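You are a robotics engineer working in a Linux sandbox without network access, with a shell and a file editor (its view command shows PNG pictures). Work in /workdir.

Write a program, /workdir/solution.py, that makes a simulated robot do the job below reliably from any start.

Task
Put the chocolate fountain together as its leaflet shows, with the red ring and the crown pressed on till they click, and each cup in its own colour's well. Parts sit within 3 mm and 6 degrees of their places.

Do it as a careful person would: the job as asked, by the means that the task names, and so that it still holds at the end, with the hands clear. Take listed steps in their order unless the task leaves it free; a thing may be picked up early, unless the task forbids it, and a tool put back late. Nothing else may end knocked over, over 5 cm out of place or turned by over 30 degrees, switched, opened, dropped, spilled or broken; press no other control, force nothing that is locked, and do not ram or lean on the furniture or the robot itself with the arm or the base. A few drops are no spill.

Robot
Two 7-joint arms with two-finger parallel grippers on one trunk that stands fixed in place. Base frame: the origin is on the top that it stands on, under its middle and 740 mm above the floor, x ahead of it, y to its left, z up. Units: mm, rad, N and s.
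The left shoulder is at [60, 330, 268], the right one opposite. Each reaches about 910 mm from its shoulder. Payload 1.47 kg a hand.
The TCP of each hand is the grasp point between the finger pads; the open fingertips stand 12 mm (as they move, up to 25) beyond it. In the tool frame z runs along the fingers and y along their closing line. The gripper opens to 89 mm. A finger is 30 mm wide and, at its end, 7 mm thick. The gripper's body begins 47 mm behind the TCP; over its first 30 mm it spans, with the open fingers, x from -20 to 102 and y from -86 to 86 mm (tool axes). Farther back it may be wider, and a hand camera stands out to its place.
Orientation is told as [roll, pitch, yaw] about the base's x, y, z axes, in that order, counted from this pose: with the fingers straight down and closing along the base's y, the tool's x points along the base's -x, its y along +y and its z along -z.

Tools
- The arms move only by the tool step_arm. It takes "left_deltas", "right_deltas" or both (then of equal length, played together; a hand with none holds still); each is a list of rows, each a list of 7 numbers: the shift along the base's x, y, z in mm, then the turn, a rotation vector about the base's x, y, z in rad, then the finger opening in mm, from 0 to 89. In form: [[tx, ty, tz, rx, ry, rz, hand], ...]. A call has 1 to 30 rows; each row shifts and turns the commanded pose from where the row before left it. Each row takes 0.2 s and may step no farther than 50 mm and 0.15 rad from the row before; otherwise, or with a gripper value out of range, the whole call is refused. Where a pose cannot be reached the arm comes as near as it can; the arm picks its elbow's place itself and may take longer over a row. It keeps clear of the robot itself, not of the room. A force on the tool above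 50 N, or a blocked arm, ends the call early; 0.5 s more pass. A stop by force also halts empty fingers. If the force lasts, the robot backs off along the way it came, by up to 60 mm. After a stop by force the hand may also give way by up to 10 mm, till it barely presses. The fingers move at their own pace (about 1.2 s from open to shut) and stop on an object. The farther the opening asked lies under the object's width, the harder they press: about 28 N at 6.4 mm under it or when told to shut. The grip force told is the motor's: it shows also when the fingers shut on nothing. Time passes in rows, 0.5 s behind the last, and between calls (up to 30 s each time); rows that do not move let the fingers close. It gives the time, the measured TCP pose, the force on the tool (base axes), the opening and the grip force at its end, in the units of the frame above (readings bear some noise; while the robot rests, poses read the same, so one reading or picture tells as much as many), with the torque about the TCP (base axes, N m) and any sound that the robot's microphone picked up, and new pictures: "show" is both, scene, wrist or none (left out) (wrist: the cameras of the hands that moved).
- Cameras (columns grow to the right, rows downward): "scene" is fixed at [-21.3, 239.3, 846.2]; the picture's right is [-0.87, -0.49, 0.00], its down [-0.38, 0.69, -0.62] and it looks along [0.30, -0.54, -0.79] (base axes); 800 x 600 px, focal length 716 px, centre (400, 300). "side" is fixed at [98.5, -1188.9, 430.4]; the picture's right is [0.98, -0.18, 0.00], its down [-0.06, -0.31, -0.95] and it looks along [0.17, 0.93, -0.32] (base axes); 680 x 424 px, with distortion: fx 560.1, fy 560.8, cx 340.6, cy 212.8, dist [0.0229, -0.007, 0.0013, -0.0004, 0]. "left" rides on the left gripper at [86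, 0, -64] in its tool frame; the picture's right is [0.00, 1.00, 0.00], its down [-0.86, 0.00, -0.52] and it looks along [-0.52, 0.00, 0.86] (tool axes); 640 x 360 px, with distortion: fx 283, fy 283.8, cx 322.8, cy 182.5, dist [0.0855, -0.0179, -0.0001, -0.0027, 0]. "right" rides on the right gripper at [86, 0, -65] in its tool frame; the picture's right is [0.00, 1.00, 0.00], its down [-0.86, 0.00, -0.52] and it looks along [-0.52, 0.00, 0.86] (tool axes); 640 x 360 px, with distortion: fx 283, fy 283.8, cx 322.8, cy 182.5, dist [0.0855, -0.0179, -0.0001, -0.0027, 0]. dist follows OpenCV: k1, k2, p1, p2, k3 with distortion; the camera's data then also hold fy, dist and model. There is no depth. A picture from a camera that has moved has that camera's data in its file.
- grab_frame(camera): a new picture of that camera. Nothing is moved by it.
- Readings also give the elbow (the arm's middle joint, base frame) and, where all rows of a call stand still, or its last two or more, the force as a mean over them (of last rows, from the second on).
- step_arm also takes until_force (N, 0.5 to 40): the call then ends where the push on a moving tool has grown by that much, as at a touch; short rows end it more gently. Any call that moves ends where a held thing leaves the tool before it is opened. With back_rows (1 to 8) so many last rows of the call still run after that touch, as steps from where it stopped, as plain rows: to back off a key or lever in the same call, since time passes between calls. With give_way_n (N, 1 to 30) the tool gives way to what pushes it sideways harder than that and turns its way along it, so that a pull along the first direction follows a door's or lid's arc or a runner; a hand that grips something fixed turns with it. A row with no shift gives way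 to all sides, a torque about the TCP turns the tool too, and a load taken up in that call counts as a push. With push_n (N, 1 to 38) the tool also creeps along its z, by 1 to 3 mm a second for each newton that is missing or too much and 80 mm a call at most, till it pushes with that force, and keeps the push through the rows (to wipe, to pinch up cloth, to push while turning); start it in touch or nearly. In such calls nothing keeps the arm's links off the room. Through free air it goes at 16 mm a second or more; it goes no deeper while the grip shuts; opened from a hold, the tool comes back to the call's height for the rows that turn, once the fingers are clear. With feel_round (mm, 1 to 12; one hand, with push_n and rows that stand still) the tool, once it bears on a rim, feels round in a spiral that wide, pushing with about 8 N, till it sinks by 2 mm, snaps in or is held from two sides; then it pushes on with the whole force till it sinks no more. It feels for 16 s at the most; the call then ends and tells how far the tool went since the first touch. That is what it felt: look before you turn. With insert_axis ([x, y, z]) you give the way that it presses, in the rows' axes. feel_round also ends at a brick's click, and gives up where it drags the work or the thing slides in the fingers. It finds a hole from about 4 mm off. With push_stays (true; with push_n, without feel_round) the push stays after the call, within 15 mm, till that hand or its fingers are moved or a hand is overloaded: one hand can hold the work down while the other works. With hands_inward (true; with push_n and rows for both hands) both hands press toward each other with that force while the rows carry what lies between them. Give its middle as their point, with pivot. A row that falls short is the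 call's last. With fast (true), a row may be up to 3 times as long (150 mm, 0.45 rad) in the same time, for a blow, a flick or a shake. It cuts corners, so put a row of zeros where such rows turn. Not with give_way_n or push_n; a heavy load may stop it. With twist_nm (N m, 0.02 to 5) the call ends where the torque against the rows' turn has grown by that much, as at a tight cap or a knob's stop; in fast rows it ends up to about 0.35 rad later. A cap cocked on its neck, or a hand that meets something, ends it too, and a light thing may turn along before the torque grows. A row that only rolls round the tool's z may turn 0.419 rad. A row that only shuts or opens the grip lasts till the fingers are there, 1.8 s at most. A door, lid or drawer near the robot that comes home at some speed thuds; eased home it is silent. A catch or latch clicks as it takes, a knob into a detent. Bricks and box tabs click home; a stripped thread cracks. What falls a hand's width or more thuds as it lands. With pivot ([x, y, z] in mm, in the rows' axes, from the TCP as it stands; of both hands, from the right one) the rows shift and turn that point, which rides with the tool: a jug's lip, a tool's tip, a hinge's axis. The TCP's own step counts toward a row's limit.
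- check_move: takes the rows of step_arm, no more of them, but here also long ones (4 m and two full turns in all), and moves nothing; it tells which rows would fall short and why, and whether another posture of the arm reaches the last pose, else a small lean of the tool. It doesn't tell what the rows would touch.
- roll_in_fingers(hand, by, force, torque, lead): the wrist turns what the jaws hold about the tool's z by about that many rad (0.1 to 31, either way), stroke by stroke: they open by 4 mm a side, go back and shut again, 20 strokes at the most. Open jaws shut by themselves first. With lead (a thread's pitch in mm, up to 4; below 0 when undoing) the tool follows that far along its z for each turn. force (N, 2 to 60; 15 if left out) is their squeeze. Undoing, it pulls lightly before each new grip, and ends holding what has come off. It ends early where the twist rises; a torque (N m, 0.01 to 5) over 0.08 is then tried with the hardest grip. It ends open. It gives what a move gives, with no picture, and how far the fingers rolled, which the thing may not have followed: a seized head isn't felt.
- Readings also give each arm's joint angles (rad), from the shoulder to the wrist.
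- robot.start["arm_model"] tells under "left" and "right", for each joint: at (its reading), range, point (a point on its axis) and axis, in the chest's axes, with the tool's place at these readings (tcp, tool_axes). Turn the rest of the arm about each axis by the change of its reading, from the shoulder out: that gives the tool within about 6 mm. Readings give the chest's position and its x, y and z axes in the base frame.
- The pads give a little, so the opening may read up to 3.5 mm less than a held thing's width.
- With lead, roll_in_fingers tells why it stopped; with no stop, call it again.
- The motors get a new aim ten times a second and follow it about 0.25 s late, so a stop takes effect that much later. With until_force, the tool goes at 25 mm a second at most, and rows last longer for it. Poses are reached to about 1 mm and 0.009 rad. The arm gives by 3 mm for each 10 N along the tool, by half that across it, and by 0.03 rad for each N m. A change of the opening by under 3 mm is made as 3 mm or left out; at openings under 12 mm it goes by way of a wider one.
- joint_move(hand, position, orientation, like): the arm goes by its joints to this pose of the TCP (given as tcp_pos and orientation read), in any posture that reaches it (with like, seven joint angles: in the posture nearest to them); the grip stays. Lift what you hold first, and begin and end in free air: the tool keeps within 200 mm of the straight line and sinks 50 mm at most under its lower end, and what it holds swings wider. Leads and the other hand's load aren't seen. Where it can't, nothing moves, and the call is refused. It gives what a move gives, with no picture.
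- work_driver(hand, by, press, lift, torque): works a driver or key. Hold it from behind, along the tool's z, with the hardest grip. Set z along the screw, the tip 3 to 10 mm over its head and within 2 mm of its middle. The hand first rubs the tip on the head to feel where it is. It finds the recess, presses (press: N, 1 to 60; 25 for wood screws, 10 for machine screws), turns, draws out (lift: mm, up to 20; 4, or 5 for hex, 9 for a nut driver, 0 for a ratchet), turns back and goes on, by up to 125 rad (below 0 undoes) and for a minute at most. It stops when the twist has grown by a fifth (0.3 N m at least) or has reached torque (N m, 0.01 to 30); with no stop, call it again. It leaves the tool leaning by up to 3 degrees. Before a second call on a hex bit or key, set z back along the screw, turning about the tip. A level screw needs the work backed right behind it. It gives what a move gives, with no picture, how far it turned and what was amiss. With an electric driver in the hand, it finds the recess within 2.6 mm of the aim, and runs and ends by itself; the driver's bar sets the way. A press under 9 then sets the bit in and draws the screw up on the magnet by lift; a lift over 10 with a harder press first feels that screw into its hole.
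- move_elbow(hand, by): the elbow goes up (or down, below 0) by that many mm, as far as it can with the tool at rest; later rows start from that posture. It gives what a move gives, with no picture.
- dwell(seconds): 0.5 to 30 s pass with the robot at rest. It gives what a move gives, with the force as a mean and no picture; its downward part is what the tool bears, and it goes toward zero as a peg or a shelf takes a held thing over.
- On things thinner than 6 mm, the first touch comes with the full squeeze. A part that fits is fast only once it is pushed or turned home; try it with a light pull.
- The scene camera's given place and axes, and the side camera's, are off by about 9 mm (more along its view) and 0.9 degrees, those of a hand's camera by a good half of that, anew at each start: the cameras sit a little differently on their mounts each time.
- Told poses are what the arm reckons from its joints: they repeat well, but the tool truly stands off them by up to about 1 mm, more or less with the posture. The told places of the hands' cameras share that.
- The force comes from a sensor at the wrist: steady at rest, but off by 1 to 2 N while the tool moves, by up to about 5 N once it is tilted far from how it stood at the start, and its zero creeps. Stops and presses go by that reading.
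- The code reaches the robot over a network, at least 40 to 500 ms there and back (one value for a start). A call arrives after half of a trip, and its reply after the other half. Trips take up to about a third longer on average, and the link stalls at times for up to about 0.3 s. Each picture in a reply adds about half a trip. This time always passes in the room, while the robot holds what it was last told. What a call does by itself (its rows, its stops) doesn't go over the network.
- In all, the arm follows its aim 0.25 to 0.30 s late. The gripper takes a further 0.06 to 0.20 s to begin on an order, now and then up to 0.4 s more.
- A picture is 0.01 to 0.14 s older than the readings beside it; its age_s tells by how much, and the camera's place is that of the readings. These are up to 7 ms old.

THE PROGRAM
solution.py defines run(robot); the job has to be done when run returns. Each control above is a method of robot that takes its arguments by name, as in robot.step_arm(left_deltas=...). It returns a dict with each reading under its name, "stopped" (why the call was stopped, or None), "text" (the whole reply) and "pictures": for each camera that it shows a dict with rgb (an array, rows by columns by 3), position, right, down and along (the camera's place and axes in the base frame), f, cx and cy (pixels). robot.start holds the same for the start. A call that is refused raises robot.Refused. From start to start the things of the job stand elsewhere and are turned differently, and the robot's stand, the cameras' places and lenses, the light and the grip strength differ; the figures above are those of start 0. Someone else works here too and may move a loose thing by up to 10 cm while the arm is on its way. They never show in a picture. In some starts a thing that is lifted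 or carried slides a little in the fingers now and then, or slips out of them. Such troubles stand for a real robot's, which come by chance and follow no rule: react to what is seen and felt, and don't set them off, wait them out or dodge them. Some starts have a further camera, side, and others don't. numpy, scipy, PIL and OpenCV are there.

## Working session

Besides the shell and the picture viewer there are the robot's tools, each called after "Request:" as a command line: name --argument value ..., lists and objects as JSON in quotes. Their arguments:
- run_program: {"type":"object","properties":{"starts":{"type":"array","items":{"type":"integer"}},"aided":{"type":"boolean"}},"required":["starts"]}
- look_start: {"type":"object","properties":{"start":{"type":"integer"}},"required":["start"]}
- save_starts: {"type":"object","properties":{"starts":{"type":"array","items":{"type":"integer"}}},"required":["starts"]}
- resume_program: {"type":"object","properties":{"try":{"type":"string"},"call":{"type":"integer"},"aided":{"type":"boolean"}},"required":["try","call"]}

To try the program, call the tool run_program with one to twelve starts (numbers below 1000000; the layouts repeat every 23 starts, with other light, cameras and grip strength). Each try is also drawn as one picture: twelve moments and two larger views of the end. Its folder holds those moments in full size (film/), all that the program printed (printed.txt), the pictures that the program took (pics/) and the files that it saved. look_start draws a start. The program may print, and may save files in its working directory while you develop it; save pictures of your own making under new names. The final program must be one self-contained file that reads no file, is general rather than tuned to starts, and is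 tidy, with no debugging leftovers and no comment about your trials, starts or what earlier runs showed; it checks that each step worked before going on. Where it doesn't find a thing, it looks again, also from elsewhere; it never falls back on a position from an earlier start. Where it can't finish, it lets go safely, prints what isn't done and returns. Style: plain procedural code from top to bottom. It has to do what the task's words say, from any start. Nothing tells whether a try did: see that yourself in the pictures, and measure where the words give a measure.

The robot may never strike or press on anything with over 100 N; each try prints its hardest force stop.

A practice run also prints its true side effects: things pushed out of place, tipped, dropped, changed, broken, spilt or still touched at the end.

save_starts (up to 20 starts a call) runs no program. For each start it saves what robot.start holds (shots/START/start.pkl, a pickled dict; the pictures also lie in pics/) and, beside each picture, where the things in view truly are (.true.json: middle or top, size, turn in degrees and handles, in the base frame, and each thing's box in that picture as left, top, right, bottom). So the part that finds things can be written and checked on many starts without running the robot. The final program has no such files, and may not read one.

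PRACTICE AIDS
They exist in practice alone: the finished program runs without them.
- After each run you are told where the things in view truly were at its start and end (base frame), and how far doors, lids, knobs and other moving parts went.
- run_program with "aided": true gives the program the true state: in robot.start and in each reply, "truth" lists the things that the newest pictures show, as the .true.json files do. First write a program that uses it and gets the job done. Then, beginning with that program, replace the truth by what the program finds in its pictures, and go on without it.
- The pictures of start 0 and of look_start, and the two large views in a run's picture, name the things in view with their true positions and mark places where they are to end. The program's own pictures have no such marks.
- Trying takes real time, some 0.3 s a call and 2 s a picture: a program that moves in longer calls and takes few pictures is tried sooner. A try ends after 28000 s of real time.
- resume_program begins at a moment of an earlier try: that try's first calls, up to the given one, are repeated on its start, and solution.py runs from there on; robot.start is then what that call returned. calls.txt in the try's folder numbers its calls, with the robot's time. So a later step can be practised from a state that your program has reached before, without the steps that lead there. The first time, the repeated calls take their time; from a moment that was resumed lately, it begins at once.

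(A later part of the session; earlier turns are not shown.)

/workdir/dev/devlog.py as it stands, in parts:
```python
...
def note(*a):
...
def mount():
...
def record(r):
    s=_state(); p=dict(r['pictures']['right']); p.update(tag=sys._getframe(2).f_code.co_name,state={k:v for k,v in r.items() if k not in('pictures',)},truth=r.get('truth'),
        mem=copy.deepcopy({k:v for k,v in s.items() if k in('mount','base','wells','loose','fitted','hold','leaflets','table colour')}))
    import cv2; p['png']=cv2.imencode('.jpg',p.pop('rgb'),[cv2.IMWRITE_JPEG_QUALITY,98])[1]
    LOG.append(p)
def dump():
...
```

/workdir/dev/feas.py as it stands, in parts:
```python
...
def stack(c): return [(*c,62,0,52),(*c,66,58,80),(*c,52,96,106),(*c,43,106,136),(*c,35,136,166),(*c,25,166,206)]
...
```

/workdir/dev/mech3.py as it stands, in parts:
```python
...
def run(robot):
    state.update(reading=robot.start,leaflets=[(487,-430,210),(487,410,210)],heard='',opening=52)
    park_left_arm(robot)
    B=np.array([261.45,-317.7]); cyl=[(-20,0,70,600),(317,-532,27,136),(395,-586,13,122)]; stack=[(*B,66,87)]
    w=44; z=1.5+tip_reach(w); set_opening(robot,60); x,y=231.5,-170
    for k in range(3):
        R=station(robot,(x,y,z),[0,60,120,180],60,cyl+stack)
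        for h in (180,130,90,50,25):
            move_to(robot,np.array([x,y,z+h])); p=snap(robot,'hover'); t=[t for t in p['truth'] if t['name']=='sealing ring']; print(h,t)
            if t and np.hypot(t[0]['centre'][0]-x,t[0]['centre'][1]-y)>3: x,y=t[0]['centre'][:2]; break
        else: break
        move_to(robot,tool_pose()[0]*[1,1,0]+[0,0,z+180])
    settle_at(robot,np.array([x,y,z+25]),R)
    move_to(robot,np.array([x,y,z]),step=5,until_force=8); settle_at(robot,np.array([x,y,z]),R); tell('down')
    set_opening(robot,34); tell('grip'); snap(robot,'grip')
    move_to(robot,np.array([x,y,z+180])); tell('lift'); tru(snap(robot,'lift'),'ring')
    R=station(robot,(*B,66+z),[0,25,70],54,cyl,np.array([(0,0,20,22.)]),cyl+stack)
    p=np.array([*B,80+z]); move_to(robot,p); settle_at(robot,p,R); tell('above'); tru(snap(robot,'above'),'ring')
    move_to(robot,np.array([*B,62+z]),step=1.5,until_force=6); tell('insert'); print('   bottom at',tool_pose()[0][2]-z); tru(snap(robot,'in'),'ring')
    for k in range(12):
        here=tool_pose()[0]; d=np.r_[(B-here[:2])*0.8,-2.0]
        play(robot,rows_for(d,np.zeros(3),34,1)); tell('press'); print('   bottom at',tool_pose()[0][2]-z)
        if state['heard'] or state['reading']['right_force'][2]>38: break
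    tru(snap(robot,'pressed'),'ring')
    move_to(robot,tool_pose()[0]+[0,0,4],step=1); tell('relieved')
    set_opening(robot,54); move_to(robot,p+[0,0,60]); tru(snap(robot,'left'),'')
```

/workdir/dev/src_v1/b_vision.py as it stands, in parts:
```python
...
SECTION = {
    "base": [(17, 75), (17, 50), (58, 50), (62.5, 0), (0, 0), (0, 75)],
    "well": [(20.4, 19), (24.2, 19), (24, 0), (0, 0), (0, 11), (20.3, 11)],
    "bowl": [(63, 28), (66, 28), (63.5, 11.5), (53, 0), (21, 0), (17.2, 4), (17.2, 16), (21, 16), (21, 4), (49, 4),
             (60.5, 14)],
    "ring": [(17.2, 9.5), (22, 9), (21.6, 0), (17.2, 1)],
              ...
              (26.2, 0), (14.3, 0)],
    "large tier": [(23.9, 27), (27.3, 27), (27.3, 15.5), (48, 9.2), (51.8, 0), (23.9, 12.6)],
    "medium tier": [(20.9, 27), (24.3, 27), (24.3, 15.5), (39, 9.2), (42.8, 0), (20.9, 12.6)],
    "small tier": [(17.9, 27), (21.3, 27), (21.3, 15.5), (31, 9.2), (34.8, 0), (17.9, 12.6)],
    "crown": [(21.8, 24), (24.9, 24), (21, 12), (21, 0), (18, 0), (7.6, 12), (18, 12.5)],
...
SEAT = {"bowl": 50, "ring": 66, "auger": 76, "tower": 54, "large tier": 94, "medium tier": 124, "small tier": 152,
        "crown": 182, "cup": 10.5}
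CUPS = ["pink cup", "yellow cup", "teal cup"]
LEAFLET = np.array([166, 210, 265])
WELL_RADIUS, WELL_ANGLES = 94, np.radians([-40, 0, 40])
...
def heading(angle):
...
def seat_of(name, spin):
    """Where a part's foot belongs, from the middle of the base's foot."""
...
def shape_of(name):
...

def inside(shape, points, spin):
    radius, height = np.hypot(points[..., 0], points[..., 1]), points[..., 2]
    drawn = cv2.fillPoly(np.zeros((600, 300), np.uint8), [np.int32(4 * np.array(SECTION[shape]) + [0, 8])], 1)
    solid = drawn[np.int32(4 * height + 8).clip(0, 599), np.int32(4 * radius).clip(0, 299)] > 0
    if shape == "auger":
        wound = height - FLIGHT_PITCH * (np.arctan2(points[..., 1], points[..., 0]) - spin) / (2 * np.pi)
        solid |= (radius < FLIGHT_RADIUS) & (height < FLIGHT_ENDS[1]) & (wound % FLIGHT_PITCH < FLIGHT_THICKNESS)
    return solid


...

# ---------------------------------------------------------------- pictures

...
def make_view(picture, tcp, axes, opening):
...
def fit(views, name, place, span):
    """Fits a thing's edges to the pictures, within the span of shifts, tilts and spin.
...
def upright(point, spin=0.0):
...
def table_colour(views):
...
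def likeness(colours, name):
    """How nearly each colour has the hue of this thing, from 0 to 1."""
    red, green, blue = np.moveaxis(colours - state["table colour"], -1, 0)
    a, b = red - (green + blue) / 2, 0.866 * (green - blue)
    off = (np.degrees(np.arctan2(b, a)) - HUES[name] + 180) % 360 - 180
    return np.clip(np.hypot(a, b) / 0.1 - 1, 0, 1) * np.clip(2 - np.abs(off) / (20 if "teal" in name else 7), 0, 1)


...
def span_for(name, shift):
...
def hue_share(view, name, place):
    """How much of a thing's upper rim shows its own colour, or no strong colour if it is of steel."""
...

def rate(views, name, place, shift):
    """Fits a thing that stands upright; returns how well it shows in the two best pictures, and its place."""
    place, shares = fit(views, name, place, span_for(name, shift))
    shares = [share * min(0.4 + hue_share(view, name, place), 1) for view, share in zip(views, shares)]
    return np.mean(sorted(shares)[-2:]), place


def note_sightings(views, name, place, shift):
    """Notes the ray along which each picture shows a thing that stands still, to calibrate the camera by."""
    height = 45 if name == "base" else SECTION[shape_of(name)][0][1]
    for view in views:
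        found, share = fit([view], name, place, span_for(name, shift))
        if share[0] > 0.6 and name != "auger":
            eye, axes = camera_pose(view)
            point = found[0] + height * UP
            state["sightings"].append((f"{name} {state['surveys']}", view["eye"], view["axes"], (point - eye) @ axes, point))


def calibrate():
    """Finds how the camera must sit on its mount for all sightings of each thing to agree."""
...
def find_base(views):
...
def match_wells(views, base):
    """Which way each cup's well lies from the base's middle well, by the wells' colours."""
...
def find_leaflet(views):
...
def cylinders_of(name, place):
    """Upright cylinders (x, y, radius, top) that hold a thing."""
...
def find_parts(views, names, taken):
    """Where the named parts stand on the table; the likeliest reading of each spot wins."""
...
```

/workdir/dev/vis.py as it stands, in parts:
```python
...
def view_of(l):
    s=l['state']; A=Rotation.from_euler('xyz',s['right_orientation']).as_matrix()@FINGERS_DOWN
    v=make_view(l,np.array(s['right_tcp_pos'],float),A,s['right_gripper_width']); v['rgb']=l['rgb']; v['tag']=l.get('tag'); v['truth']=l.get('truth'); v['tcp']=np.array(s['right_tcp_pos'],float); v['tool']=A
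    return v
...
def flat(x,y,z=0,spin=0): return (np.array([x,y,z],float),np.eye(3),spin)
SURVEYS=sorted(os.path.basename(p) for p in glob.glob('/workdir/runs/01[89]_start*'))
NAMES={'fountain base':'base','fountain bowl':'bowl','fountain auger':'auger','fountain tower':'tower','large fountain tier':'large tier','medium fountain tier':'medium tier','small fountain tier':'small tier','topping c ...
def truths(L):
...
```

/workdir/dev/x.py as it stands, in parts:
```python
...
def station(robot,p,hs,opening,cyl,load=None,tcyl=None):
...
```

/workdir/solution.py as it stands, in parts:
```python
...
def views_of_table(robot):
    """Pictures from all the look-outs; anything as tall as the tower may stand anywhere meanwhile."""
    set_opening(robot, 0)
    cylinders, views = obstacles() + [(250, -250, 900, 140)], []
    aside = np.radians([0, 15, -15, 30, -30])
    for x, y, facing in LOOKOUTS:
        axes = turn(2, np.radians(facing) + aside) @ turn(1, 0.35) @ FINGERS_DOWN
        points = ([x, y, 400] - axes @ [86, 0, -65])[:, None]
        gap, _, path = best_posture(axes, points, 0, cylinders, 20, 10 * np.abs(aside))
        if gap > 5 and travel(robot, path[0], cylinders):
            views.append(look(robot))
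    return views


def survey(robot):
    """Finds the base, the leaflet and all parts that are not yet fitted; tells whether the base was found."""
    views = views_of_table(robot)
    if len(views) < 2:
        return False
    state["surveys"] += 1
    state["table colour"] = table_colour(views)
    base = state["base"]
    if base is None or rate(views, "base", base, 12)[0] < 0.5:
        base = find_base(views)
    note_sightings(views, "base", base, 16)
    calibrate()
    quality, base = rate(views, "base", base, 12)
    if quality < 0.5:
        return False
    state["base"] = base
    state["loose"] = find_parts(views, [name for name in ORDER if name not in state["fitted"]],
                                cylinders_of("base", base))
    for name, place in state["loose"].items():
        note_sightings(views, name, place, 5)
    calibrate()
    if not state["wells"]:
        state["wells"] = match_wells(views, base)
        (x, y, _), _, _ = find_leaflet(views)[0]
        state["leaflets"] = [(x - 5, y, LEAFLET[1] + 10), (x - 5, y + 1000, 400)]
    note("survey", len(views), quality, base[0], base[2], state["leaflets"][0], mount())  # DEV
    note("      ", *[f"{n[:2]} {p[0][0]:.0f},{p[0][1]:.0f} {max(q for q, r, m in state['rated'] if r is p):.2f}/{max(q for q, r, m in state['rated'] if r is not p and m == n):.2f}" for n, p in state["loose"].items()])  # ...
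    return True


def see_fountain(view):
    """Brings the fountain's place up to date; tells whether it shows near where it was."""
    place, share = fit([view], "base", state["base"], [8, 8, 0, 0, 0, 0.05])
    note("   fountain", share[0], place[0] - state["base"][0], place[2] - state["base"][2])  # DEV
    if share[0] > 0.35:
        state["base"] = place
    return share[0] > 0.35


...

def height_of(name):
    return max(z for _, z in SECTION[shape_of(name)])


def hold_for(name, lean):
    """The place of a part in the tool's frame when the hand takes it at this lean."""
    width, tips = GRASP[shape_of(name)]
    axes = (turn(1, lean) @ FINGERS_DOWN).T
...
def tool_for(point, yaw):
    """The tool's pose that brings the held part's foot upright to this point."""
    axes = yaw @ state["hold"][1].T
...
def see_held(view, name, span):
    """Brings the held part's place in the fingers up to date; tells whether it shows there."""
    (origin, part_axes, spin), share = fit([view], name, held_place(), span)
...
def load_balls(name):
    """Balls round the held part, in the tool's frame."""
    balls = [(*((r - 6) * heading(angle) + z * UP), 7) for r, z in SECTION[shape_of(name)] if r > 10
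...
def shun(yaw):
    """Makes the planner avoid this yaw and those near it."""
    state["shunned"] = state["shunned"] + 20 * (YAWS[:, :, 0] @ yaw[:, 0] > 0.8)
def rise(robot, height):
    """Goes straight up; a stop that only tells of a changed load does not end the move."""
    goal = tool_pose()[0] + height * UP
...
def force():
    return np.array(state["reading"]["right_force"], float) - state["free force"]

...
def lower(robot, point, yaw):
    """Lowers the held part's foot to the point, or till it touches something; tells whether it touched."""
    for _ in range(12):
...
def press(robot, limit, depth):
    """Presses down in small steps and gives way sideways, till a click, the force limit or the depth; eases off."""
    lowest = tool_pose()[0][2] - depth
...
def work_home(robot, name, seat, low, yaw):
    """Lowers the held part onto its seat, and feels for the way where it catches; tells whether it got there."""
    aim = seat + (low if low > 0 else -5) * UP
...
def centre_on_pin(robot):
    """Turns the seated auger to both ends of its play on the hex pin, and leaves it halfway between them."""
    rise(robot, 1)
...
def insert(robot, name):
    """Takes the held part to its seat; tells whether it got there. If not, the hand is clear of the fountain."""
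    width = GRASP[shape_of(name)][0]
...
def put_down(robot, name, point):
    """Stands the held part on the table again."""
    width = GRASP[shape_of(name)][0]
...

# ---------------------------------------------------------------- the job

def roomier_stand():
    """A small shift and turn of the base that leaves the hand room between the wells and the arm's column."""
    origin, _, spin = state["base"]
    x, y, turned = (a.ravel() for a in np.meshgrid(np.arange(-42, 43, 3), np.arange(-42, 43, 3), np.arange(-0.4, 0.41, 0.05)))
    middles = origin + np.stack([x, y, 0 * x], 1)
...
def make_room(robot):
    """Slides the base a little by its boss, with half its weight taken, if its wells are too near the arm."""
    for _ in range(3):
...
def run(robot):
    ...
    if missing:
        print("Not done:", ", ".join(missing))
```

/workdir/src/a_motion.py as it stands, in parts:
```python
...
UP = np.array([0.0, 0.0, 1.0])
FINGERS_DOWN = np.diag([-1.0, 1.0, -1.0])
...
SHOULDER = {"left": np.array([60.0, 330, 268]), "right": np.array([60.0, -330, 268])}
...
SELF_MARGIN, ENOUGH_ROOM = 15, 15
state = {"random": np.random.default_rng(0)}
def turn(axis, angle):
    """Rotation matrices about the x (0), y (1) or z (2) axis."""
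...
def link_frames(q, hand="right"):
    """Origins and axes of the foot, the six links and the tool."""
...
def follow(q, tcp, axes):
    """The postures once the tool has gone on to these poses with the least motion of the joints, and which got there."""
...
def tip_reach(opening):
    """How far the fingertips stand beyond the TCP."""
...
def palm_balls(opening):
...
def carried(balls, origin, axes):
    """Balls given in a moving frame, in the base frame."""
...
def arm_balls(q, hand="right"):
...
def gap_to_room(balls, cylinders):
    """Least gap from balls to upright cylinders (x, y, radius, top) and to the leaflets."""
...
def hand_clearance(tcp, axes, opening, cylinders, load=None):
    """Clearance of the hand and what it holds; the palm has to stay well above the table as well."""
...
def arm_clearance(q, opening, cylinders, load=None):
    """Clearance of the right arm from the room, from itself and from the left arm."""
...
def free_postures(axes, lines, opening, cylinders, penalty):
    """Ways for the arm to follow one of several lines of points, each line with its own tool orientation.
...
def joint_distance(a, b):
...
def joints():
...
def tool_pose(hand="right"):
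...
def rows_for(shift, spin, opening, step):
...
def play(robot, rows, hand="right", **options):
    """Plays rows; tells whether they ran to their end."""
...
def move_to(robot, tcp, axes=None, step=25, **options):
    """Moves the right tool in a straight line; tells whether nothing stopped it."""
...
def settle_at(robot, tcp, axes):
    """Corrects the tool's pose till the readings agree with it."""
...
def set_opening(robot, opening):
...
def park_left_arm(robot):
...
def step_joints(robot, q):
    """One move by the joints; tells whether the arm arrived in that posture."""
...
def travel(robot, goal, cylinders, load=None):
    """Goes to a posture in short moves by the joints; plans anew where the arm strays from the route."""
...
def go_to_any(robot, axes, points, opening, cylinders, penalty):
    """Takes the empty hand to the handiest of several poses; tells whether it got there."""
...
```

```bash
cd /workdir && cat > src/c_job.py <<'EOF'
from b_vision import *  # DEV
from devlog import *  # DEV


# ---------------------------------------------------------------- looking

POLE = (-20, 0, 70, 900)
# Places of the hand camera, 400 mm up, with the way that it faces; between them they show the whole table.
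LOOKOUTS = [(220, -620, 90), (380, -620, 90), (300, -540, 60), (300, -300, 60), (380, -460, 150), (220, 100, 270),
            (300, 180, 270), (380, 100, 270), (300, -60, 300), (220, -460, 270), (380, -140, 0), (220, -220, 60)]
STACK = ["bowl", "ring", "auger", "tower", "large tier", "medium tier", "small tier", "crown"]
YAWS = turn(2, np.radians(np.arange(0, 360, 10)))


def look(robot):
    play(robot, rows_for(np.zeros(3), np.zeros(3), state["opening"], 1), show="wrist")
    reading = state["reading"]
    record(reading)  # DEV
    return make_view(reading["pictures"]["right"], *tool_pose(), reading["right_gripper_width"])


def obstacles(*leave_out):
    things = {**state["loose"], "base": state["base"]}
    return [POLE] + [cylinder for name, place in things.items() if name not in leave_out and place is not None
                     for cylinder in cylinders_of(name, place)]


def fountain_top():
    return max(top for _, _, _, top in cylinders_of("base", state["base"]))


def not_fitted():
    return [name for name in STACK + CUPS if name not in state["fitted"]]


def rise(robot, height):
    """Goes straight up; a stop that only tells of a changed load does not end the move."""
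    goal = tool_pose()[0] + height * UP
    return move_to(robot, goal, step=15) or move_to(robot, goal, step=5)


def rise_clear(robot):
    """Takes the hand straight up above everything that stands on the table."""
    if tool_pose()[0][2] < 190:
        rise(robot, 200 - tool_pose()[0][2])


def views_of_table(robot):
    """Pictures from all the look-outs; anything as tall as the tower may stand anywhere meanwhile."""
    rise_clear(robot)
    set_opening(robot, 0)
    cylinders, views = obstacles() + [(250, -250, 900, 140)], []
    aside = np.radians([0, 15, -15, 30, -30])
    for x, y, facing in LOOKOUTS:
        axes = turn(2, np.radians(facing) + aside) @ turn(1, 0.35) @ FINGERS_DOWN
        if go_to_any(robot, axes, [x, y, 400] - axes @ [86, 0, -65], 0, cylinders, 10 * np.abs(aside)):
            views.append(look(robot))
    return views


def views_of_fountain(robot):
    """Close pictures of the fountain from three sides."""
    rise_clear(robot)
    set_opening(robot, 60)
    views, points = [], np.tile(state["base"][0] + (fountain_top() + 85) * UP, (12, 1))
    for axes in np.split(YAWS @ FINGERS_DOWN, 3):
        if go_to_any(robot, axes, points, 60, obstacles(), np.abs(np.arange(12) - 5.5)):
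            views.append(look(robot))
    return views


def survey(robot):
    """Finds the base, the leaflet and the parts that are not yet fitted; returns its pictures if it found the base."""
    views = views_of_table(robot)
    if len(views) < 2:
        return []
    state["surveys"] += 1
    state["table colour"] = table_colour(views)
    base = state["base"]
    if base is None or rate(views, "base", base, 12)[0] < 0.5:
        base = find_base(views)
    note_sightings(views, "base", base, 16)
    calibrate()
    quality, base = rate(views, "base", base, 12)
    if quality < 0.5:
        return []
    state["base"] = base
    state["loose"] = find_parts(views, not_fitted(), cylinders_of("base", base))
    for name, place in state["loose"].items():
        note_sightings(views, name, place, 5)
    calibrate()
    if not state["wells"]:
        state["wells"] = match_wells(views, base)
        (x, y, _), _, _ = find_leaflet(views)[0]
        state["leaflets"] = [(x - 5, y, LEAFLET[1] + 10), (x - 5, y + 1000, 400)]
    note("survey", len(views), quality, base[0], base[2], state["leaflets"][0], mount())  # DEV
    note("      ", *[f"{n[:2]} {p[0][0]:.0f},{p[0][1]:.0f} {max(q for q, r, m in state['rated'] if r is p):.2f}/{max(q for q, r, m in state['rated'] if r is not p and m == n):.2f}" for n, p in state["loose"].items()])  # DEV
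    return views


def study_base(robot):
    """Measures the base's place from close by, which also settles the camera's calibration."""
    views = views_of_fountain(robot)
    note_sightings(views, "base", state["base"], 8)
    calibrate()
    state["base"] = fit(views, "base", state["base"], span_for("base", 8))[0]
    note("study", len(views), state["base"][0], state["base"][2], mount())  # DEV


def see_fountain(view):
    """Brings the fountain's place up to date; tells whether it shows near where it was."""
    place, share = fit([view], "base", state["base"], [8, 8, 0, 0, 0, 0.05])
    note("   fountain", share[0], place[0] - state["base"][0], place[2] - state["base"][2])  # DEV
    if share[0] > 0.4:
        state["base"] = place
    return share[0] > 0.4


def is_seated(views, name):
    """Whether the pictures show a part on its seat; one that stands too high is noted as loose there."""
    seat = state["base"][0] + seat_of(name, state["base"][2])
    place, shares = fit(views, name, upright(seat), [1.5, 1.5, 25, 0, 0, np.pi * (name == "auger")])
    quality, over = quality_of(views, name, place, shares), place[0][2] - seat[2]
    note("   seated", quality, place[0] - seat)  # DEV
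    if quality > 0.4 and over > 4:
        state["loose"][name] = place
    return quality > 0.4 and -6 < over <= 4


# ---------------------------------------------------------------- holding and carrying

# The width between the pads, and the height of the fingertips over the part's foot.
GRASP = {"base": (34, 55), "bowl": (42, 6), "ring": (44, 1.5), "auger": (25.6, 55), "tower": (40.7, 88),
         "large tier": (54.5, 17), "medium tier": (48.5, 16.5), "small tier": (43, 16.5), "crown": (49.5, 6),
         "cup": (40, 13)}
CARRY_HEIGHTS = np.arange(50, 330, 15)


def width_of(name):
    return GRASP[shape_of(name)][0]


def hold_for(name, lean):
    """The place of a part in the tool's frame when the hand takes it at this lean."""
    width, tips = GRASP[shape_of(name)]
    axes = (turn(1, lean) @ FINGERS_DOWN).T
    return tip_reach(width) * UP - (tips + 15 * abs(np.sin(lean))) * axes[:, 2], axes, 0.0


def tool_for(point, yaw):
    """The tool's pose that brings the held part's foot upright to this point."""
    axes = yaw @ state["hold"][1].T
    return point - axes @ state["hold"][0], axes


def held_place():
    tcp, axes = tool_pose()
    return tcp + axes @ state["hold"][0], axes @ state["hold"][1], state["hold"][2]


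def holding(name):
    return abs(state["reading"]["right_gripper_width"] + 1.5 - width_of(name)) < 4


def see_held(view, name, span):
    """Brings the held part's place in the fingers up to date; tells whether it shows there."""
    (origin, part_axes, spin), share = fit([view], name, held_place(), span)
    tcp, axes = tool_pose()
    note("   held", share[0], (origin - held_place()[0]) @ part_axes, (held_place()[1].T @ part_axes)[0, 2], state["reading"]["right_gripper_width"])  # DEV
    if share[0] > 0.35:
        state["hold"] = (origin - tcp) @ axes, axes.T @ part_axes, spin
    return share[0] > 0.35


def load_balls(name):
    """Balls round the held part, in the tool's frame."""
    balls = [(*((r - 6) * heading(angle) + z * UP), 7) for r, z in SECTION[shape_of(name)] if r > 10
             for angle in np.arange(0, 6.2, 0.78)]
    return carried(np.array(balls), *state["hold"][:2])


def table_station(name, point):
    """A part's place on the table, the least and greatest height over it, the opening, and what is in the way."""
    return point, 0, max(height_of(name) - GRASP[shape_of(name)][1] + 50, 100), width_of(name) + 16, obstacles(name)


def seat_station(name):
    """The same for a part's seat. Where the palm would meet the fountain's top, the part is let go that much higher."""
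    seat, opening = state["base"][0] + seat_of(name, state["base"][2]), width_of(name) + 8
    if name in CUPS:
        return seat, 0, 90, opening, [c for c in obstacles(name) if np.hypot(*(seat[:2] - c[:2])) > 5]
    origin, axes, _ = state["hold"]
    palm = (np.array([[-20, 0, -47], [20, 0, -47]]) - origin) @ axes[:, 2]
    top = fountain_top() - seat[2]
    return seat, max(top + 3 - palm.min(), 0), top + 40, opening, obstacles(name, "base")


def plan_station(point, low, high, opening, cylinders):
    """Ways to move the hold up and down at a station: postures at the top, with their yaws, clearances and costs."""
    tcp, axes = tool_for(point, YAWS)
    lines = tcp[:, None] + np.linspace(low, high, 4)[:, None] * UP
    q, index, gap, cost = free_postures(axes, lines, opening, cylinders, state["shunned"])
    return q, YAWS[index], gap, cost


def shun(yaw):
    """Makes the planner avoid this yaw and those near it."""
    state["shunned"] = state["shunned"] + 12 * (YAWS[:, :, 0] @ yaw[:, 0] > 0.8)


def carry_path(name, start, end):
    """Postures and tool poses that take a part upright and low from one posture to another, over bare table for choice."""
    cylinders, load, along = obstacles(name), load_balls(name), np.linspace(0, 1, 21)
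    q = np.linspace(start, end, len(along))
    origins, frames = link_frames(q)
    column = SHOULDER["right"] * [1, 1, 0]
    x, y, z = (origins[:, 7] + frames[:, 7] @ state["hold"][0] - column).T
    turned = frames[:, 7] @ state["hold"][1]
    yaw = np.unwrap(np.arctan2(turned[:, 1, 0] - turned[:, 0, 1], turned[:, 0, 0] + turned[:, 1, 1]))
    radius, bearing, yaw = (v[0] + along * (v[-1] - v[0]) for v in (np.hypot(x, y), np.arctan2(y, x), yaw))
    ways = []
    for bulge in (0, 50, -50, 100, -100, 150):
        points = column + (radius + bulge * np.sin(np.pi * along))[:, None] * heading(bearing)
        tcp, axes = tool_for(points, turn(2, yaw))
        gaps = hand_clearance(tcp[:, None] + CARRY_HEIGHTS[:, None] * UP, axes[:, None], width_of(name), cylinders, load)
        needed = np.maximum(((gaps < 15) * (CARRY_HEIGHTS + 15)).max(1), np.where(along < 1, CARRY_HEIGHTS[0], z[-1]))
        heights = (needed - 600 * np.maximum(np.abs(along[:, None] - along) - along[1], 0)).max(1)
        over_things = gap_to_room(carried(load, tcp, axes), cylinders) < 8
        if heights.max() <= CARRY_HEIGHTS[-1]:
            risk = np.linalg.norm(np.diff(points, axis=0), axis=1) @ (50 + heights + 150 * over_things)[1:]
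            ways.append((risk, tcp + heights[:, None] * UP, axes))
    for _, tcp, axes in sorted(ways, key=lambda way: way[0]):
        path, reached = follow(q, tcp, axes)
        smooth = reached.all() and np.abs(np.diff(path, axis=0)).max() < 0.4
        if smooth and arm_clearance(path, width_of(name), cylinders, load).min() > 0:
            return path, tcp, axes
    return None


def plan_carry(name, starts, costs, station):
    """The best carry from one of these postures to a station, or None if there is no room at either end.

    Returns the index of its start, its last posture with that one's yaw and clearance, and its upright path if any."""
    ends, yaws, gaps, end_costs = plan_station(*station)
    cost = joint_distance(starts[:, None], ends) + costs[:, None] + end_costs
    first = None
    for _ in range(8 if cost.size else 0):
        i, j = np.unravel_index(np.argmin(cost), cost.shape)
        plan = i, ends[j], yaws[j], gaps[j], carry_path(name, starts[i], ends[j])
        if plan[4] is not None:
            return plan
        first = first or plan
        cost += 20 * np.outer(joint_distance(starts, starts[i]) < 2.5, joint_distance(ends, ends[j]) < 2.5)
    return first


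def plan_grasp(name, point):
    """Chooses a hold that leaves room to take, carry and fit a part; returns the posture and yaw over it, or None."""
    choices = []
    for rank, lean in enumerate((0.7, 0.5, 0.85, -0.7, -0.5, -0.85, 0.3, 0) if name in CUPS else (0, 0.2, -0.2, 0.35, -0.35)):
        state["hold"] = hold_for(name, lean)
        starts, yaws, gaps, costs = plan_station(*table_station(name, point))
        if not len(starts):
            continue
        costs = costs + 0.25 * joint_distance(starts, joints())
        i, room = np.argmin(costs), ENOUGH_ROOM
        if name != "base":
            plan = plan_carry(name, starts, costs, seat_station(name))
            if plan is None:
                continue
            i, room = plan[0], min(plan[3], ENOUGH_ROOM) - 10 * (plan[4] is None)
        choices.append((min(room, gaps[i], 10) - 0.4 * rank, lean, starts[i], yaws[i]))
        if min(room, gaps[i]) > 8:
            break
    if not choices:
        return None
    score, lean, posture, yaw = max(choices, key=lambda choice: choice[0])
    state["hold"] = hold_for(name, lean)
    note(name, "lean", lean, score)  # DEV
    return posture, yaw


def follow_path(robot, path, tcp, axes):
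    """Moves the tool slowly through these poses, and keeps the arm to the postures planned for them."""
    for part in np.array_split(np.arange(len(path)), 5):
        rows, (here, here_axes) = [], tool_pose()
        for k in part:
            rows += rows_for(tcp[k] - here, Rotation.from_matrix(axes[k] @ here_axes.T).as_rotvec(), state["opening"], 20)
            here, here_axes = tcp[k], axes[k]
        if not play(robot, rows):
            return False
        trace.append((round(float(np.abs(joints() - path[part[-1]]).max()), 2), round(float(np.linalg.norm(tool_pose()[0] - here))), round(float(held_place()[0][2]))))  # DEV
        if np.abs(joints() - path[part[-1]]).max() > 0.12:
            step_joints(robot, path[part[-1]])
        if state["reading"]["stopped"] or np.linalg.norm(tool_pose()[0] - here) > 10:
            return False
    return True


def carry(robot, name, station):
    """Takes the held part to the top of a station; returns the yaw at which it got there, or None."""
    plan = plan_carry(name, joints()[None], np.zeros(1), station)
    if plan is None:
        return None
    _, posture, yaw, _, path = plan
    if path is None:
        rise_clear(robot)
        arrived = holding(name) and travel(robot, posture, obstacles(name), load_balls(name))
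    else:
        arrived = follow_path(robot, *path)
    note("   carried", arrived, path is not None, plan[3], trace, state["reading"]["stopped"]); trace.clear()  # DEV
    if arrived and settle_at(robot, *tool_for(station[0] + station[2] * UP, yaw)):
        return yaw
    shun(yaw)
    return None


def go_down_to(robot, name, place, yaw):
    """Lowers the open hand round a part, looking on the way; returns the part's place, or None if it has gone."""
    for height in (20, 0):
        view = look(robot)
        quality, found = rate([view], name, place, 8)
        note("   seen", quality, found[0] - place[0])  # DEV
        if quality < 0.45:
            return None
        note_sightings([view], name, found, 2)
        calibrate()
        place = rate([view], name, found, 2)[1]
        settle_at(robot, *tool_for(place[0] + (held_place()[0][2] - place[0][2]) * UP, yaw))
        if not move_to(robot, *tool_for(place[0] + height * UP, yaw), step=4, until_force=6):
            note("   blocked", held_place()[0])  # DEV
            shun(yaw)
            return None
    if settle_at(robot, *tool_for(place[0], yaw)):
        return place
    note("   short", held_place()[0])  # DEV
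    shun(yaw)
    return None


def grasp(robot, name, place):
    """Takes hold of a part that stands upright; tells whether it is in the fingers."""
    plan = plan_grasp(name, place[0])
    if plan is None:
        state["loose"].pop(name, None)
        return False
    (posture, yaw), (point, _, hover, opening, _) = plan, table_station(name, place[0])
    set_opening(robot, opening)
    if not (travel(robot, posture, obstacles()) and settle_at(robot, *tool_for(point + hover * UP, yaw))):
        note("   not reached", state["reading"]["stopped"])  # DEV
        shun(yaw)
        return False
    state["loose"].pop(name, None)
    place = go_down_to(robot, name, place, yaw)
    if place is not None:
        set_opening(robot, width_of(name) - 9)
        if holding(name):
            state["hold"] = (*state["hold"][:2], place[2] - np.arctan2(yaw[1, 0], yaw[0, 0]))
            see_held(look(robot), name, [3, 2, 0, 0, 0, 0.3 * (name == "auger")])
            return True
        note("   no grip", state["reading"]["right_gripper_width"])  # DEV
        set_opening(robot, opening)
    rise(robot, point[2] + hover - held_place()[0][2])
    return False


# ---------------------------------------------------------------- fitting a part

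CLICKING = ("ring", "crown")


def force():
    return np.array(state["reading"]["right_force"], float) - state["free force"]


def note_free_force():
    state["free force"] = np.array(state["reading"]["right_force"], float)


def clicked():
    return "snap" in state["heard"]


def lower(robot, point, yaw):
    """Lowers the held part's foot to the point, or till it touches something; tells whether it touched."""
    height = held_place()[0][2] - point[2]
    for over in np.linspace(height, 0, int(abs(height) / 30) + 2)[1:]:
        if not move_to(robot, *tool_for(point + over * UP, yaw), step=2, until_force=5):
            return True
    return False


def press(robot, limit, depth, keep_place=0.0):
    """Presses down in small steps and gives way sideways, till a click, the force limit or the depth; eases off."""
    start = tool_pose()[0]
    for _ in range(int(0.7 * limit + depth)):
        back = start - tool_pose()[0]
        if clicked() or force()[2] > limit or back[2] > depth:
            break
        aside = np.clip(0.1 * force()[:2] + keep_place * back[:2], -1, 1)
        play(robot, rows_for(np.r_[aside, -1.2], np.zeros(3), state["opening"], 2))
        trace.append(force().round().astype(int).tolist())  # DEV
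    note("   pressed", tool_pose()[0] - start, state["heard"], len(trace), trace[-4:]); trace.clear()  # DEV
    for _ in range(3):
        if force()[2] > 3:
            play(robot, rows_for(0.3 * force()[2] * UP, np.zeros(3), state["opening"], 2))


def feel_for_hole(robot):
    rows = [[0, 0, 0, 0, 0, 0, float(state["opening"])]] * 5
    play(robot, rows, push_n=10, feel_round=4, insert_axis=[0, 0, -1])
    note("   felt", held_place()[0])  # DEV


def work_home(robot, name, seat, low, yaw):
    """Lowers the held part onto its seat, and feels for the way where it catches; tells whether it got there."""
    aim = seat + (low if low > 0 else -5) * UP
    twists = [0.22, 0.22, -0.66, -0.22] if name == "auger" else []
    for remedy in twists + ["press", "press", "feel", "press", None]:
        touched = lower(robot, aim, yaw)
        over = held_place()[0][2] - seat[2] - low
        note("   lowered", touched, held_place()[0] - seat, state["heard"])  # DEV
        if not holding(name):
            return False
        if not touched:
            return over < 5
        if over < 3 or clicked():
            if low == 0:
                press(robot, 25 if name in CLICKING else 7, 3)
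            return True
        if remedy == "press":
            press(robot, 10, 3)
            aim[:2] = held_place()[0][:2]
        elif remedy == "feel":
            feel_for_hole(robot)
            aim[:2] = held_place()[0][:2]
        elif remedy:
            rise(robot, 3)
            yaw = turn(2, remedy) @ yaw
            move_to(robot, *tool_for(held_place()[0], yaw))
    return False


def centre_on_pin(robot):
    """Turns the seated auger to both ends of its play on the hex pin, and leaves it halfway between them."""
    rise(robot, 1)
    pivot, ends = (held_place()[0] - tool_pose()[0]).tolist(), []
    for way in (1, -1):
        play(robot, [[0, 0, 0, 0, 0, 0.016 * way, float(state["opening"])]] * 30, twist_nm=0.06, pivot=pivot)
        ends.append(tool_pose()[1])
    back = Rotation.from_matrix(ends[0] @ ends[1].T).as_rotvec()[2] / 2
    note("   play", np.degrees(2 * back))  # DEV
    play(robot, rows_for(np.zeros(3), back * UP, state["opening"], 2), pivot=pivot)


def press_till_click(robot, name):
    """Presses on a seated part's upper rim with the ends of the fingers, each time from another side, till it clicks."""
    (inner, _), (outer, top) = SECTION[name][:2]
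    for _ in range(4):
        if clicked():
            break
        point = state["base"][0] + (SEAT[name] + top) * UP
        opening = max(inner + outer - 7, 36)
        state["hold"] = tip_reach(opening) * UP, FINGERS_DOWN, 0.0
        rise(robot, point[2] + 30 - held_place()[0][2])
        set_opening(robot, opening)
        postures_over, yaws, _, costs = plan_station(point, 0, 30, opening, obstacles("base"))
        if not len(costs):
            break
        best = np.argmin(costs + 3 * joint_distance(postures_over, joints()))
        shun(yaws[best])
        if joint_distance(postures_over[best], joints()) > 0.5 and not travel(robot, postures_over[best], obstacles()):
            continue
        settle_at(robot, *tool_for(point + 30 * UP, yaws[best]))
        see_fountain(look(robot))
        point[:2] = state["base"][0][:2]
        settle_at(robot, *tool_for(point + 14 * UP, yaws[best]))
        note_free_force()
        lower(robot, point - 3 * UP, yaws[best])
        press(robot, 42, held_place()[0][2] - point[2] + 6, keep_place=0.6)


def insert(robot, name):
    """Takes the held part to its seat; tells whether it got there. If not, the hand is clear of the fountain."""
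    yaw = carry(robot, name, seat_station(name))
    if yaw is None:
        return False
    for nearer in (50, 60) if name in CUPS else (28, 30):
        view = look(robot)
        slide = [6, 2, 12, 0, 0.25 * (name not in CUPS), 0.5 * (name == "auger")]
        if not (holding(name) and see_held(view, name, slide)
                and see_fountain(dict(view, load=carried(load_balls(name), *tool_pose())[:, :3]))):
            break
        seat, low, high, _, _ = seat_station(name)
        settle_at(robot, *tool_for(seat + (high - nearer) * UP, yaw))
    else:
        note_free_force()
        state["heard"] = ""
        if work_home(robot, name, seat, low, yaw):
            return True
    seat, _, high, _, _ = seat_station(name)
    rise(robot, seat[2] + high - held_place()[0][2])
    shun(yaw)
    return False


def put_down(robot, name, point):
    """Stands the held part on the table again."""
    for _ in range(4):
        yaw = carry(robot, name, table_station(name, point * [1, 1, 0])) if holding(name) else None
        if yaw is not None:
            lower(robot, point * [1, 1, 0] - 20 * UP, yaw)
            set_opening(robot, width_of(name) + 16)
            rise(robot, height_of(name) + 40)
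            break


def fit_part(robot, name):
    """Takes one part and puts it on its seat; tells whether it is seen there."""
    place = state["loose"][name]
    if not grasp(robot, name, place):
        return False
    state["shunned"] = np.zeros(len(YAWS))
    if not any(holding(name) and insert(robot, name) for _ in range(3)):
        put_down(robot, name, place[0])
        return False
    if name == "auger":
        centre_on_pin(robot)
    set_opening(robot, width_of(name) + 8)
    rise(robot, max(height_of(name) - GRASP[shape_of(name)][1] + 30, 80))
    return is_seated([look(robot)], name)


# ---------------------------------------------------------------- the job

def distances_from_column(origin, spin):
    wells = origin[..., None, :] + WELL_RADIUS * heading(np.asarray(spin)[..., None] + WELL_ANGLES)
    return wells, np.linalg.norm((wells - SHOULDER["right"])[..., :2], axis=-1)


def roomier_stand():
    """A small shift and turn of the base that leaves the hand room between the wells and the arm's column."""
    origin, _, spin = state["base"]
    shifts = np.arange(-44, 45, 2)
    x, y, turned = (a.ravel() for a in np.meshgrid(shifts, shifts, np.linspace(-0.44, 0.44, 23)))
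    middles = origin + np.stack([x, y, 0 * x], 1)
    wells, distances = distances_from_column(middles, spin + turned)
    bulk_moved = np.linalg.norm(middles - origin + 27 * (heading(spin + turned) - heading(spin)), axis=1)
    cost = (np.maximum(WELL_ROOM - distances, 0) ** 2).sum(1) + np.hypot(x, y) + 40 * np.abs(turned)
    cost += 1e6 * (np.maximum(np.hypot(x, y), bulk_moved) > 44)
    for cx, cy, radius, _ in obstacles("base"):
        gap = np.minimum(np.hypot(middles[:, 0] - cx, middles[:, 1] - cy) - 66,
                         np.hypot(wells[..., 0] - cx, wells[..., 1] - cy).min(1) - 24) - radius
        cost += 0.5 * np.maximum(35 - gap, 0) ** 2 + 1e6 * (gap < 8)
    best, staying = np.argmin(cost), np.argmin(np.hypot(x, y) + np.abs(turned))
    note("stand", distances[staying], distances[best], x[best], y[best], turned[best])  # DEV
    return (middles[best], turned[best]) if cost[best] < cost[staying] - 60 else None


def make_room(robot):
    """Slides the base a little by its boss, with half its weight taken, if its wells are too near the arm."""
    for _ in range(3):
        stand = roomier_stand()
        if stand is None:
            return
        if grasp(robot, "base", state["base"]):
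            break
        survey(robot)
        study_base(robot)
    else:
        return
    note_free_force()
    axes = tool_pose()[1]
    play(robot, rows_for(2.4 * UP, np.zeros(3), state["opening"], 2))
    play(robot, rows_for(stand[0] - held_place()[0] * [1, 1, 0], stand[1] * UP, state["opening"], 2), until_force=15)
    note("   slid", force(), state["reading"]["stopped"])  # DEV
    play(robot, rows_for(np.clip([0.15, 0.15, 0.3] * force(), -4, 4), np.zeros(3), state["opening"], 2))
    set_opening(robot, 50)
    turned = Rotation.from_matrix(tool_pose()[1] @ axes.T).as_rotvec()[2]
    state["base"] = upright(held_place()[0] * [1, 1, 0], state["base"][2] + turned)
    state["surveys"] += 1
    study_base(robot)


def cups_in_turn():
    """The cups, those first whose wells leave the hand least room."""
    distances = distances_from_column(state["base"][0], state["base"][2])[1] - [0, 20, 0]
    return sorted(CUPS, key=lambda cup: np.interp(state["wells"][cup], WELL_ANGLES, distances))


def do_step(robot, name):
    """Fits one part, and looks for it anew whenever it is not where it should be; tells whether it is home."""
    state["shunned"], state["heard"] = np.zeros(len(YAWS)), ""
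    for _ in range(7):
        if name in state["loose"]:
            seated = fit_part(robot, name)
        else:
            survey(robot)
            seated = name not in state["loose"] and is_seated(views_of_fountain(robot), name)
        if seated:
            state["fitted"].append(name)
            if name in CLICKING:
                press_till_click(robot, name)
                rise(robot, 60)
                if not clicked():
                    print(f"Not done: the {name} was not heard to click")
            return True
    return False


def assemble(robot):
    park_left_arm(robot)
    if not (survey(robot) or survey(robot)):
        return
    study_base(robot)
    make_room(robot)
    if not all(do_step(robot, name) for name in STACK):
        return
    for cup in cups_in_turn():
        do_step(robot, cup)


def run(robot):
    state.update(reading=robot.start, opening=89, heard="", leaflets=[(430, -150, 800)], mount=np.zeros(6),
                 sightings=[], surveys=0, base=None, wells={}, loose={}, fitted=[], shunned=np.zeros(len(YAWS)))
    try:  # DEV
        pass; assemble(robot)  # DEV
    finally:  # DEV
        dump()  # DEV
    # FINAL assemble(robot)
    rise_clear(robot)
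    if not_fitted():
        print("Not done:", ", ".join(not_fitted()))
EOF
python3 - <<'EOF'
p='/workdir/src/c_job.py'; s=open(p).read()
s=s.replace("# ---------------------------------------------------------------- the job\n\n","# ---------------------------------------------------------------- the job\n\nWELL_ROOM = 155\n\n\n")
open(p,'w').write(s)
p='/workdir/src/b_vision.py'; s=open(p).read()
a=s.index('def rate('); b=s.index('def note_sightings(')
s=s[:a]+'''def quality_of(views, name, place, shares):
    """How well a thing shows, by its edges and its colour, in the two best pictures."""
    return np.mean(sorted(share * min(0.4 + hue_share(view, name, place), 1) for view, share in zip(views, shares))[-2:] or 0)


def rate(views, name, place, shift):
    """Fits a thing that stands upright; returns how well it shows, and its place."""
    place, shares = fit(views, name, place, span_for(name, shift))
    return quality_of(views, name, place, shares), place


'''+s[b:]
s=s.replace('''def inside(shape''','''def height_of(name):
    return max(z for _, z in SECTION[shape_of(name)])


def inside(shape''')
open(p,'w').write(s)
EOF
cat > dev/plan.py <<'EOF'
from vis import *
from c_job import *
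import c_job, devlog, time
def setup(r):
    L=pickle.load(open(f'/workdir/runs/{r}/log.pkl','rb')); T=truths(L); state.update(reading=dict(L[2]['state']),fitted=[],shunned=np.zeros(36))
    q=L[2]['state']['left_joint angles']; state['left arm']=np.vstack([arm_balls(q,'left'),carried(palm_balls(89),*tool_pose('left'))])[::2]
    cups=iter(CUPS); state['loose']={}; lf=None
    for n,xy,spin,_ in T:
        if n=='base': state['base']=flat(*xy,0,spin)
        elif n=='leaflet': lf=xy
        else: state['loose'][next(cups) if n=='cup' else n]=flat(*xy)
    state['leaflets']=[(lf[0]-101,lf[1],220),(lf[0]-101,lf[1]+1000,400)]
out=[]; c_job.note=lambda *a: out.append(a)
if __name__=='__main__':
  for r in SURVEYS[int(sys.argv[1])::int(sys.argv[2])]:
    setup(r); t0=time.process_time()
    st=roomier_stand(); o=out[-1]; s='L%2d '%(int(r[9:])%23)+'%s>%s %3d %3d %5.2f'%(o[1].astype(int),o[2].astype(int),*o[3:])+('*' if st else ' ')
    if st:
        if plan_grasp('base',state['base'][0]) is None: s+=' NOBASE'
        state['base']=flat(*st[0],state['base'][2]+st[1])
    H=[]
    for n in STACK+cups_in_turn():
        if n in state['loose']:
            p=plan_grasp(n,state['loose'][n][0])
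            if p is None: s+=' %s NONE'%n[:2]
            else:
                if out[-1][3]<8 or out[-1][2] not in (0,0.7): s+=' %s %.2g/%.0f'%(n[:2],*out[-1][2:])
                tcp,ax=tool_for(state['loose'][n][0],p[1]); q=follow(p[0][None],tcp[None],ax[None])[0]
                c=plan_carry(n,q,np.zeros(1),seat_station(n))
                if c is None or c[4] is None: s+=' %s NOPATH'%n[:2]
                else: H.append(np.mean((c[4][1]+c[4][2]@state['hold'][0])[:,2]))
                if c: state['reading']['right_joint angles']=c[1]
            del state['loose'][n]
        state['fitted'].append(n)
    print(s,'| h%.0f %.0fs'%(np.mean(H),time.process_time()-t0),flush=True)
EOF
cd dev && export OMP_NUM_THREADS=1 OPENBLAS_NUM_THREADS=1 && (timeout 560 python3 plan.py 0 2 > /tmp/p0.txt 2>&1 & timeout 560 python3 plan.py 1 2 > /tmp/p1.txt 2>&1; wait); sort /tmp/p0.txt /tmp/p1.txt
```

```text
L 0 [213 150 124]>[205 150 150]  -6  36  0.40* ye -0.5/1 te 0.85/5 pi 0.85/4 pi NOPATH | h118 15s
L 1 [396 374 323]>[396 374 323]   0   0  0.00  | h99 6s
L 2 [228 182 193]>[228 182 193]   0   0  0.00  | h111 7s
L 3 [161 109 123]>[204 150 149]  36 -24 -0.24* ye 0.85/4 te 0.7/4 | h139 12s
L 4 [160 122 152]>[202 148 150]  18 -26 -0.40* ye 0.7/4 te 0.85/6 | h131 10s
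L 5 [197 153 171]>[200 154 168]   0   0 -0.04  ye 0.7/2 | h137 9s
L 6 [245 198 206]>[245 198 206]   0   0  0.00  | h112 7s
L 7 [218 169 106]>[222 198 152] -24  36 -0.44* bo -0.2/4 bo NOPATH ri 0.2/10 to 0.2/10 | h121 15s
L 8 [153 110 136]>[157 142 190]  26  34  0.44* ye 0.85/2 | h123 9s
L 9 [236 195 213]>[234 193 211]  -2   0  0.00  | h122 6s
L10 [153 104 123]>[202 149 151]  42 -12 -0.24* ye 0.7/4 te 0.85/6 pi 0.85/4 pi NOPATH | h127 13s
L11 [136 141 198]>[154 156 211]   0 -44 -0.20* ye 0.85/5 pi 0.85/6 | h119 9s
L12 [142 114 155]>[175 155 197]  40 -12  0.00* ye 0.7/2 | h129 8s
L13 [139 100 132]>[150 146 199]  38  22  0.44* ye 0.85/3 pi 0.7/5 | h116 10s
L14 [330 268 241]>[330 268 241]   0   0  0.00  ye 0.5/10 | h121 7s
L15 [251 269 328]>[250 265 323]   0  -2 -0.04  | h98 7s
L16 [216 164 167]>[216 164 167]   0   0  0.00  ye -0.7/6 | h119 9s
L17 [170 137 170]>[187 154 185]  16   6  0.00* ye 0.3/1 | h118 9s
L18 [192 221 283]>[192 221 283]   0   0  0.00  la 0/5 la NOPATH pi 0.85/6 | h97 14s
L19 [160 122 152]>[190 154 182]  32   2  0.00* bo 0.2/8 ye 0.85/1 | h122 10s
L20 [228 182 193]>[228 182 193]   0   0  0.00  | h130 6s
L21 [159 115 139]>[205 151 153]  30 -32 -0.36* ye 0.85/4 te 0.85/7 | h117 10s
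L22 [166 149 193]>[155 154 208]  -2  -2  0.16  bo 0.2/10 ye 0.7/2 | h129 8s
```

```bash
cd /workdir; ls; ls src dev runs; wc -l src/*
```

```text
dev
pics
runs
shots
solution.py
src
start0
dev:
__pycache__
armmodel.py
aug.py
aug2.py
body.py
build.py
cal100.pkl
cal100b.pkl
cal100c.pkl
common.py
cover.py
cupfit.py
cupfit2.py
cupgap.py
devlog.py
explib.py
feas.py
fitself.py
fount2.py
held.py
kin.py
meas.py
meas2.py
meas3.py
mech1.py
mech2.py
mech3.py
n.sh
old_survey_solution.py
ov.py
p.sh
plan.py
rect.py
src_v1
track.py
vis.py
x.py

runs:
003_start2
004_start0
005_start0
006_start0
007_start1
008_start15
009_start100
010_start100
011_start100
012_start100
013_start100
014_start100
015_start100
016_start100
017_start100
018_start23
018_start24
018_start25
018_start26
018_start27
018_start28
018_start29
018_start30
018_start31
018_start32
018_start33
018_start34
019_start35
019_start36
019_start37
019_start38
019_start39
019_start40
019_start41
019_start42
019_start43
019_start44
019_start45
020_start46
021_start47
021_start48
021_start49
021_start50
021_start51
021_start52
021_start53
021_start54
021_start55
021_start56
021_start57

src:
__pycache__
a_motion.py
b_vision.py
c_job.py
      0 src/__pycache__
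    351 src/a_motion.py
    409 src/b_vision.py
    636 src/c_job.py
   1396 totalwc: src/__pycache__: Is a directory
```

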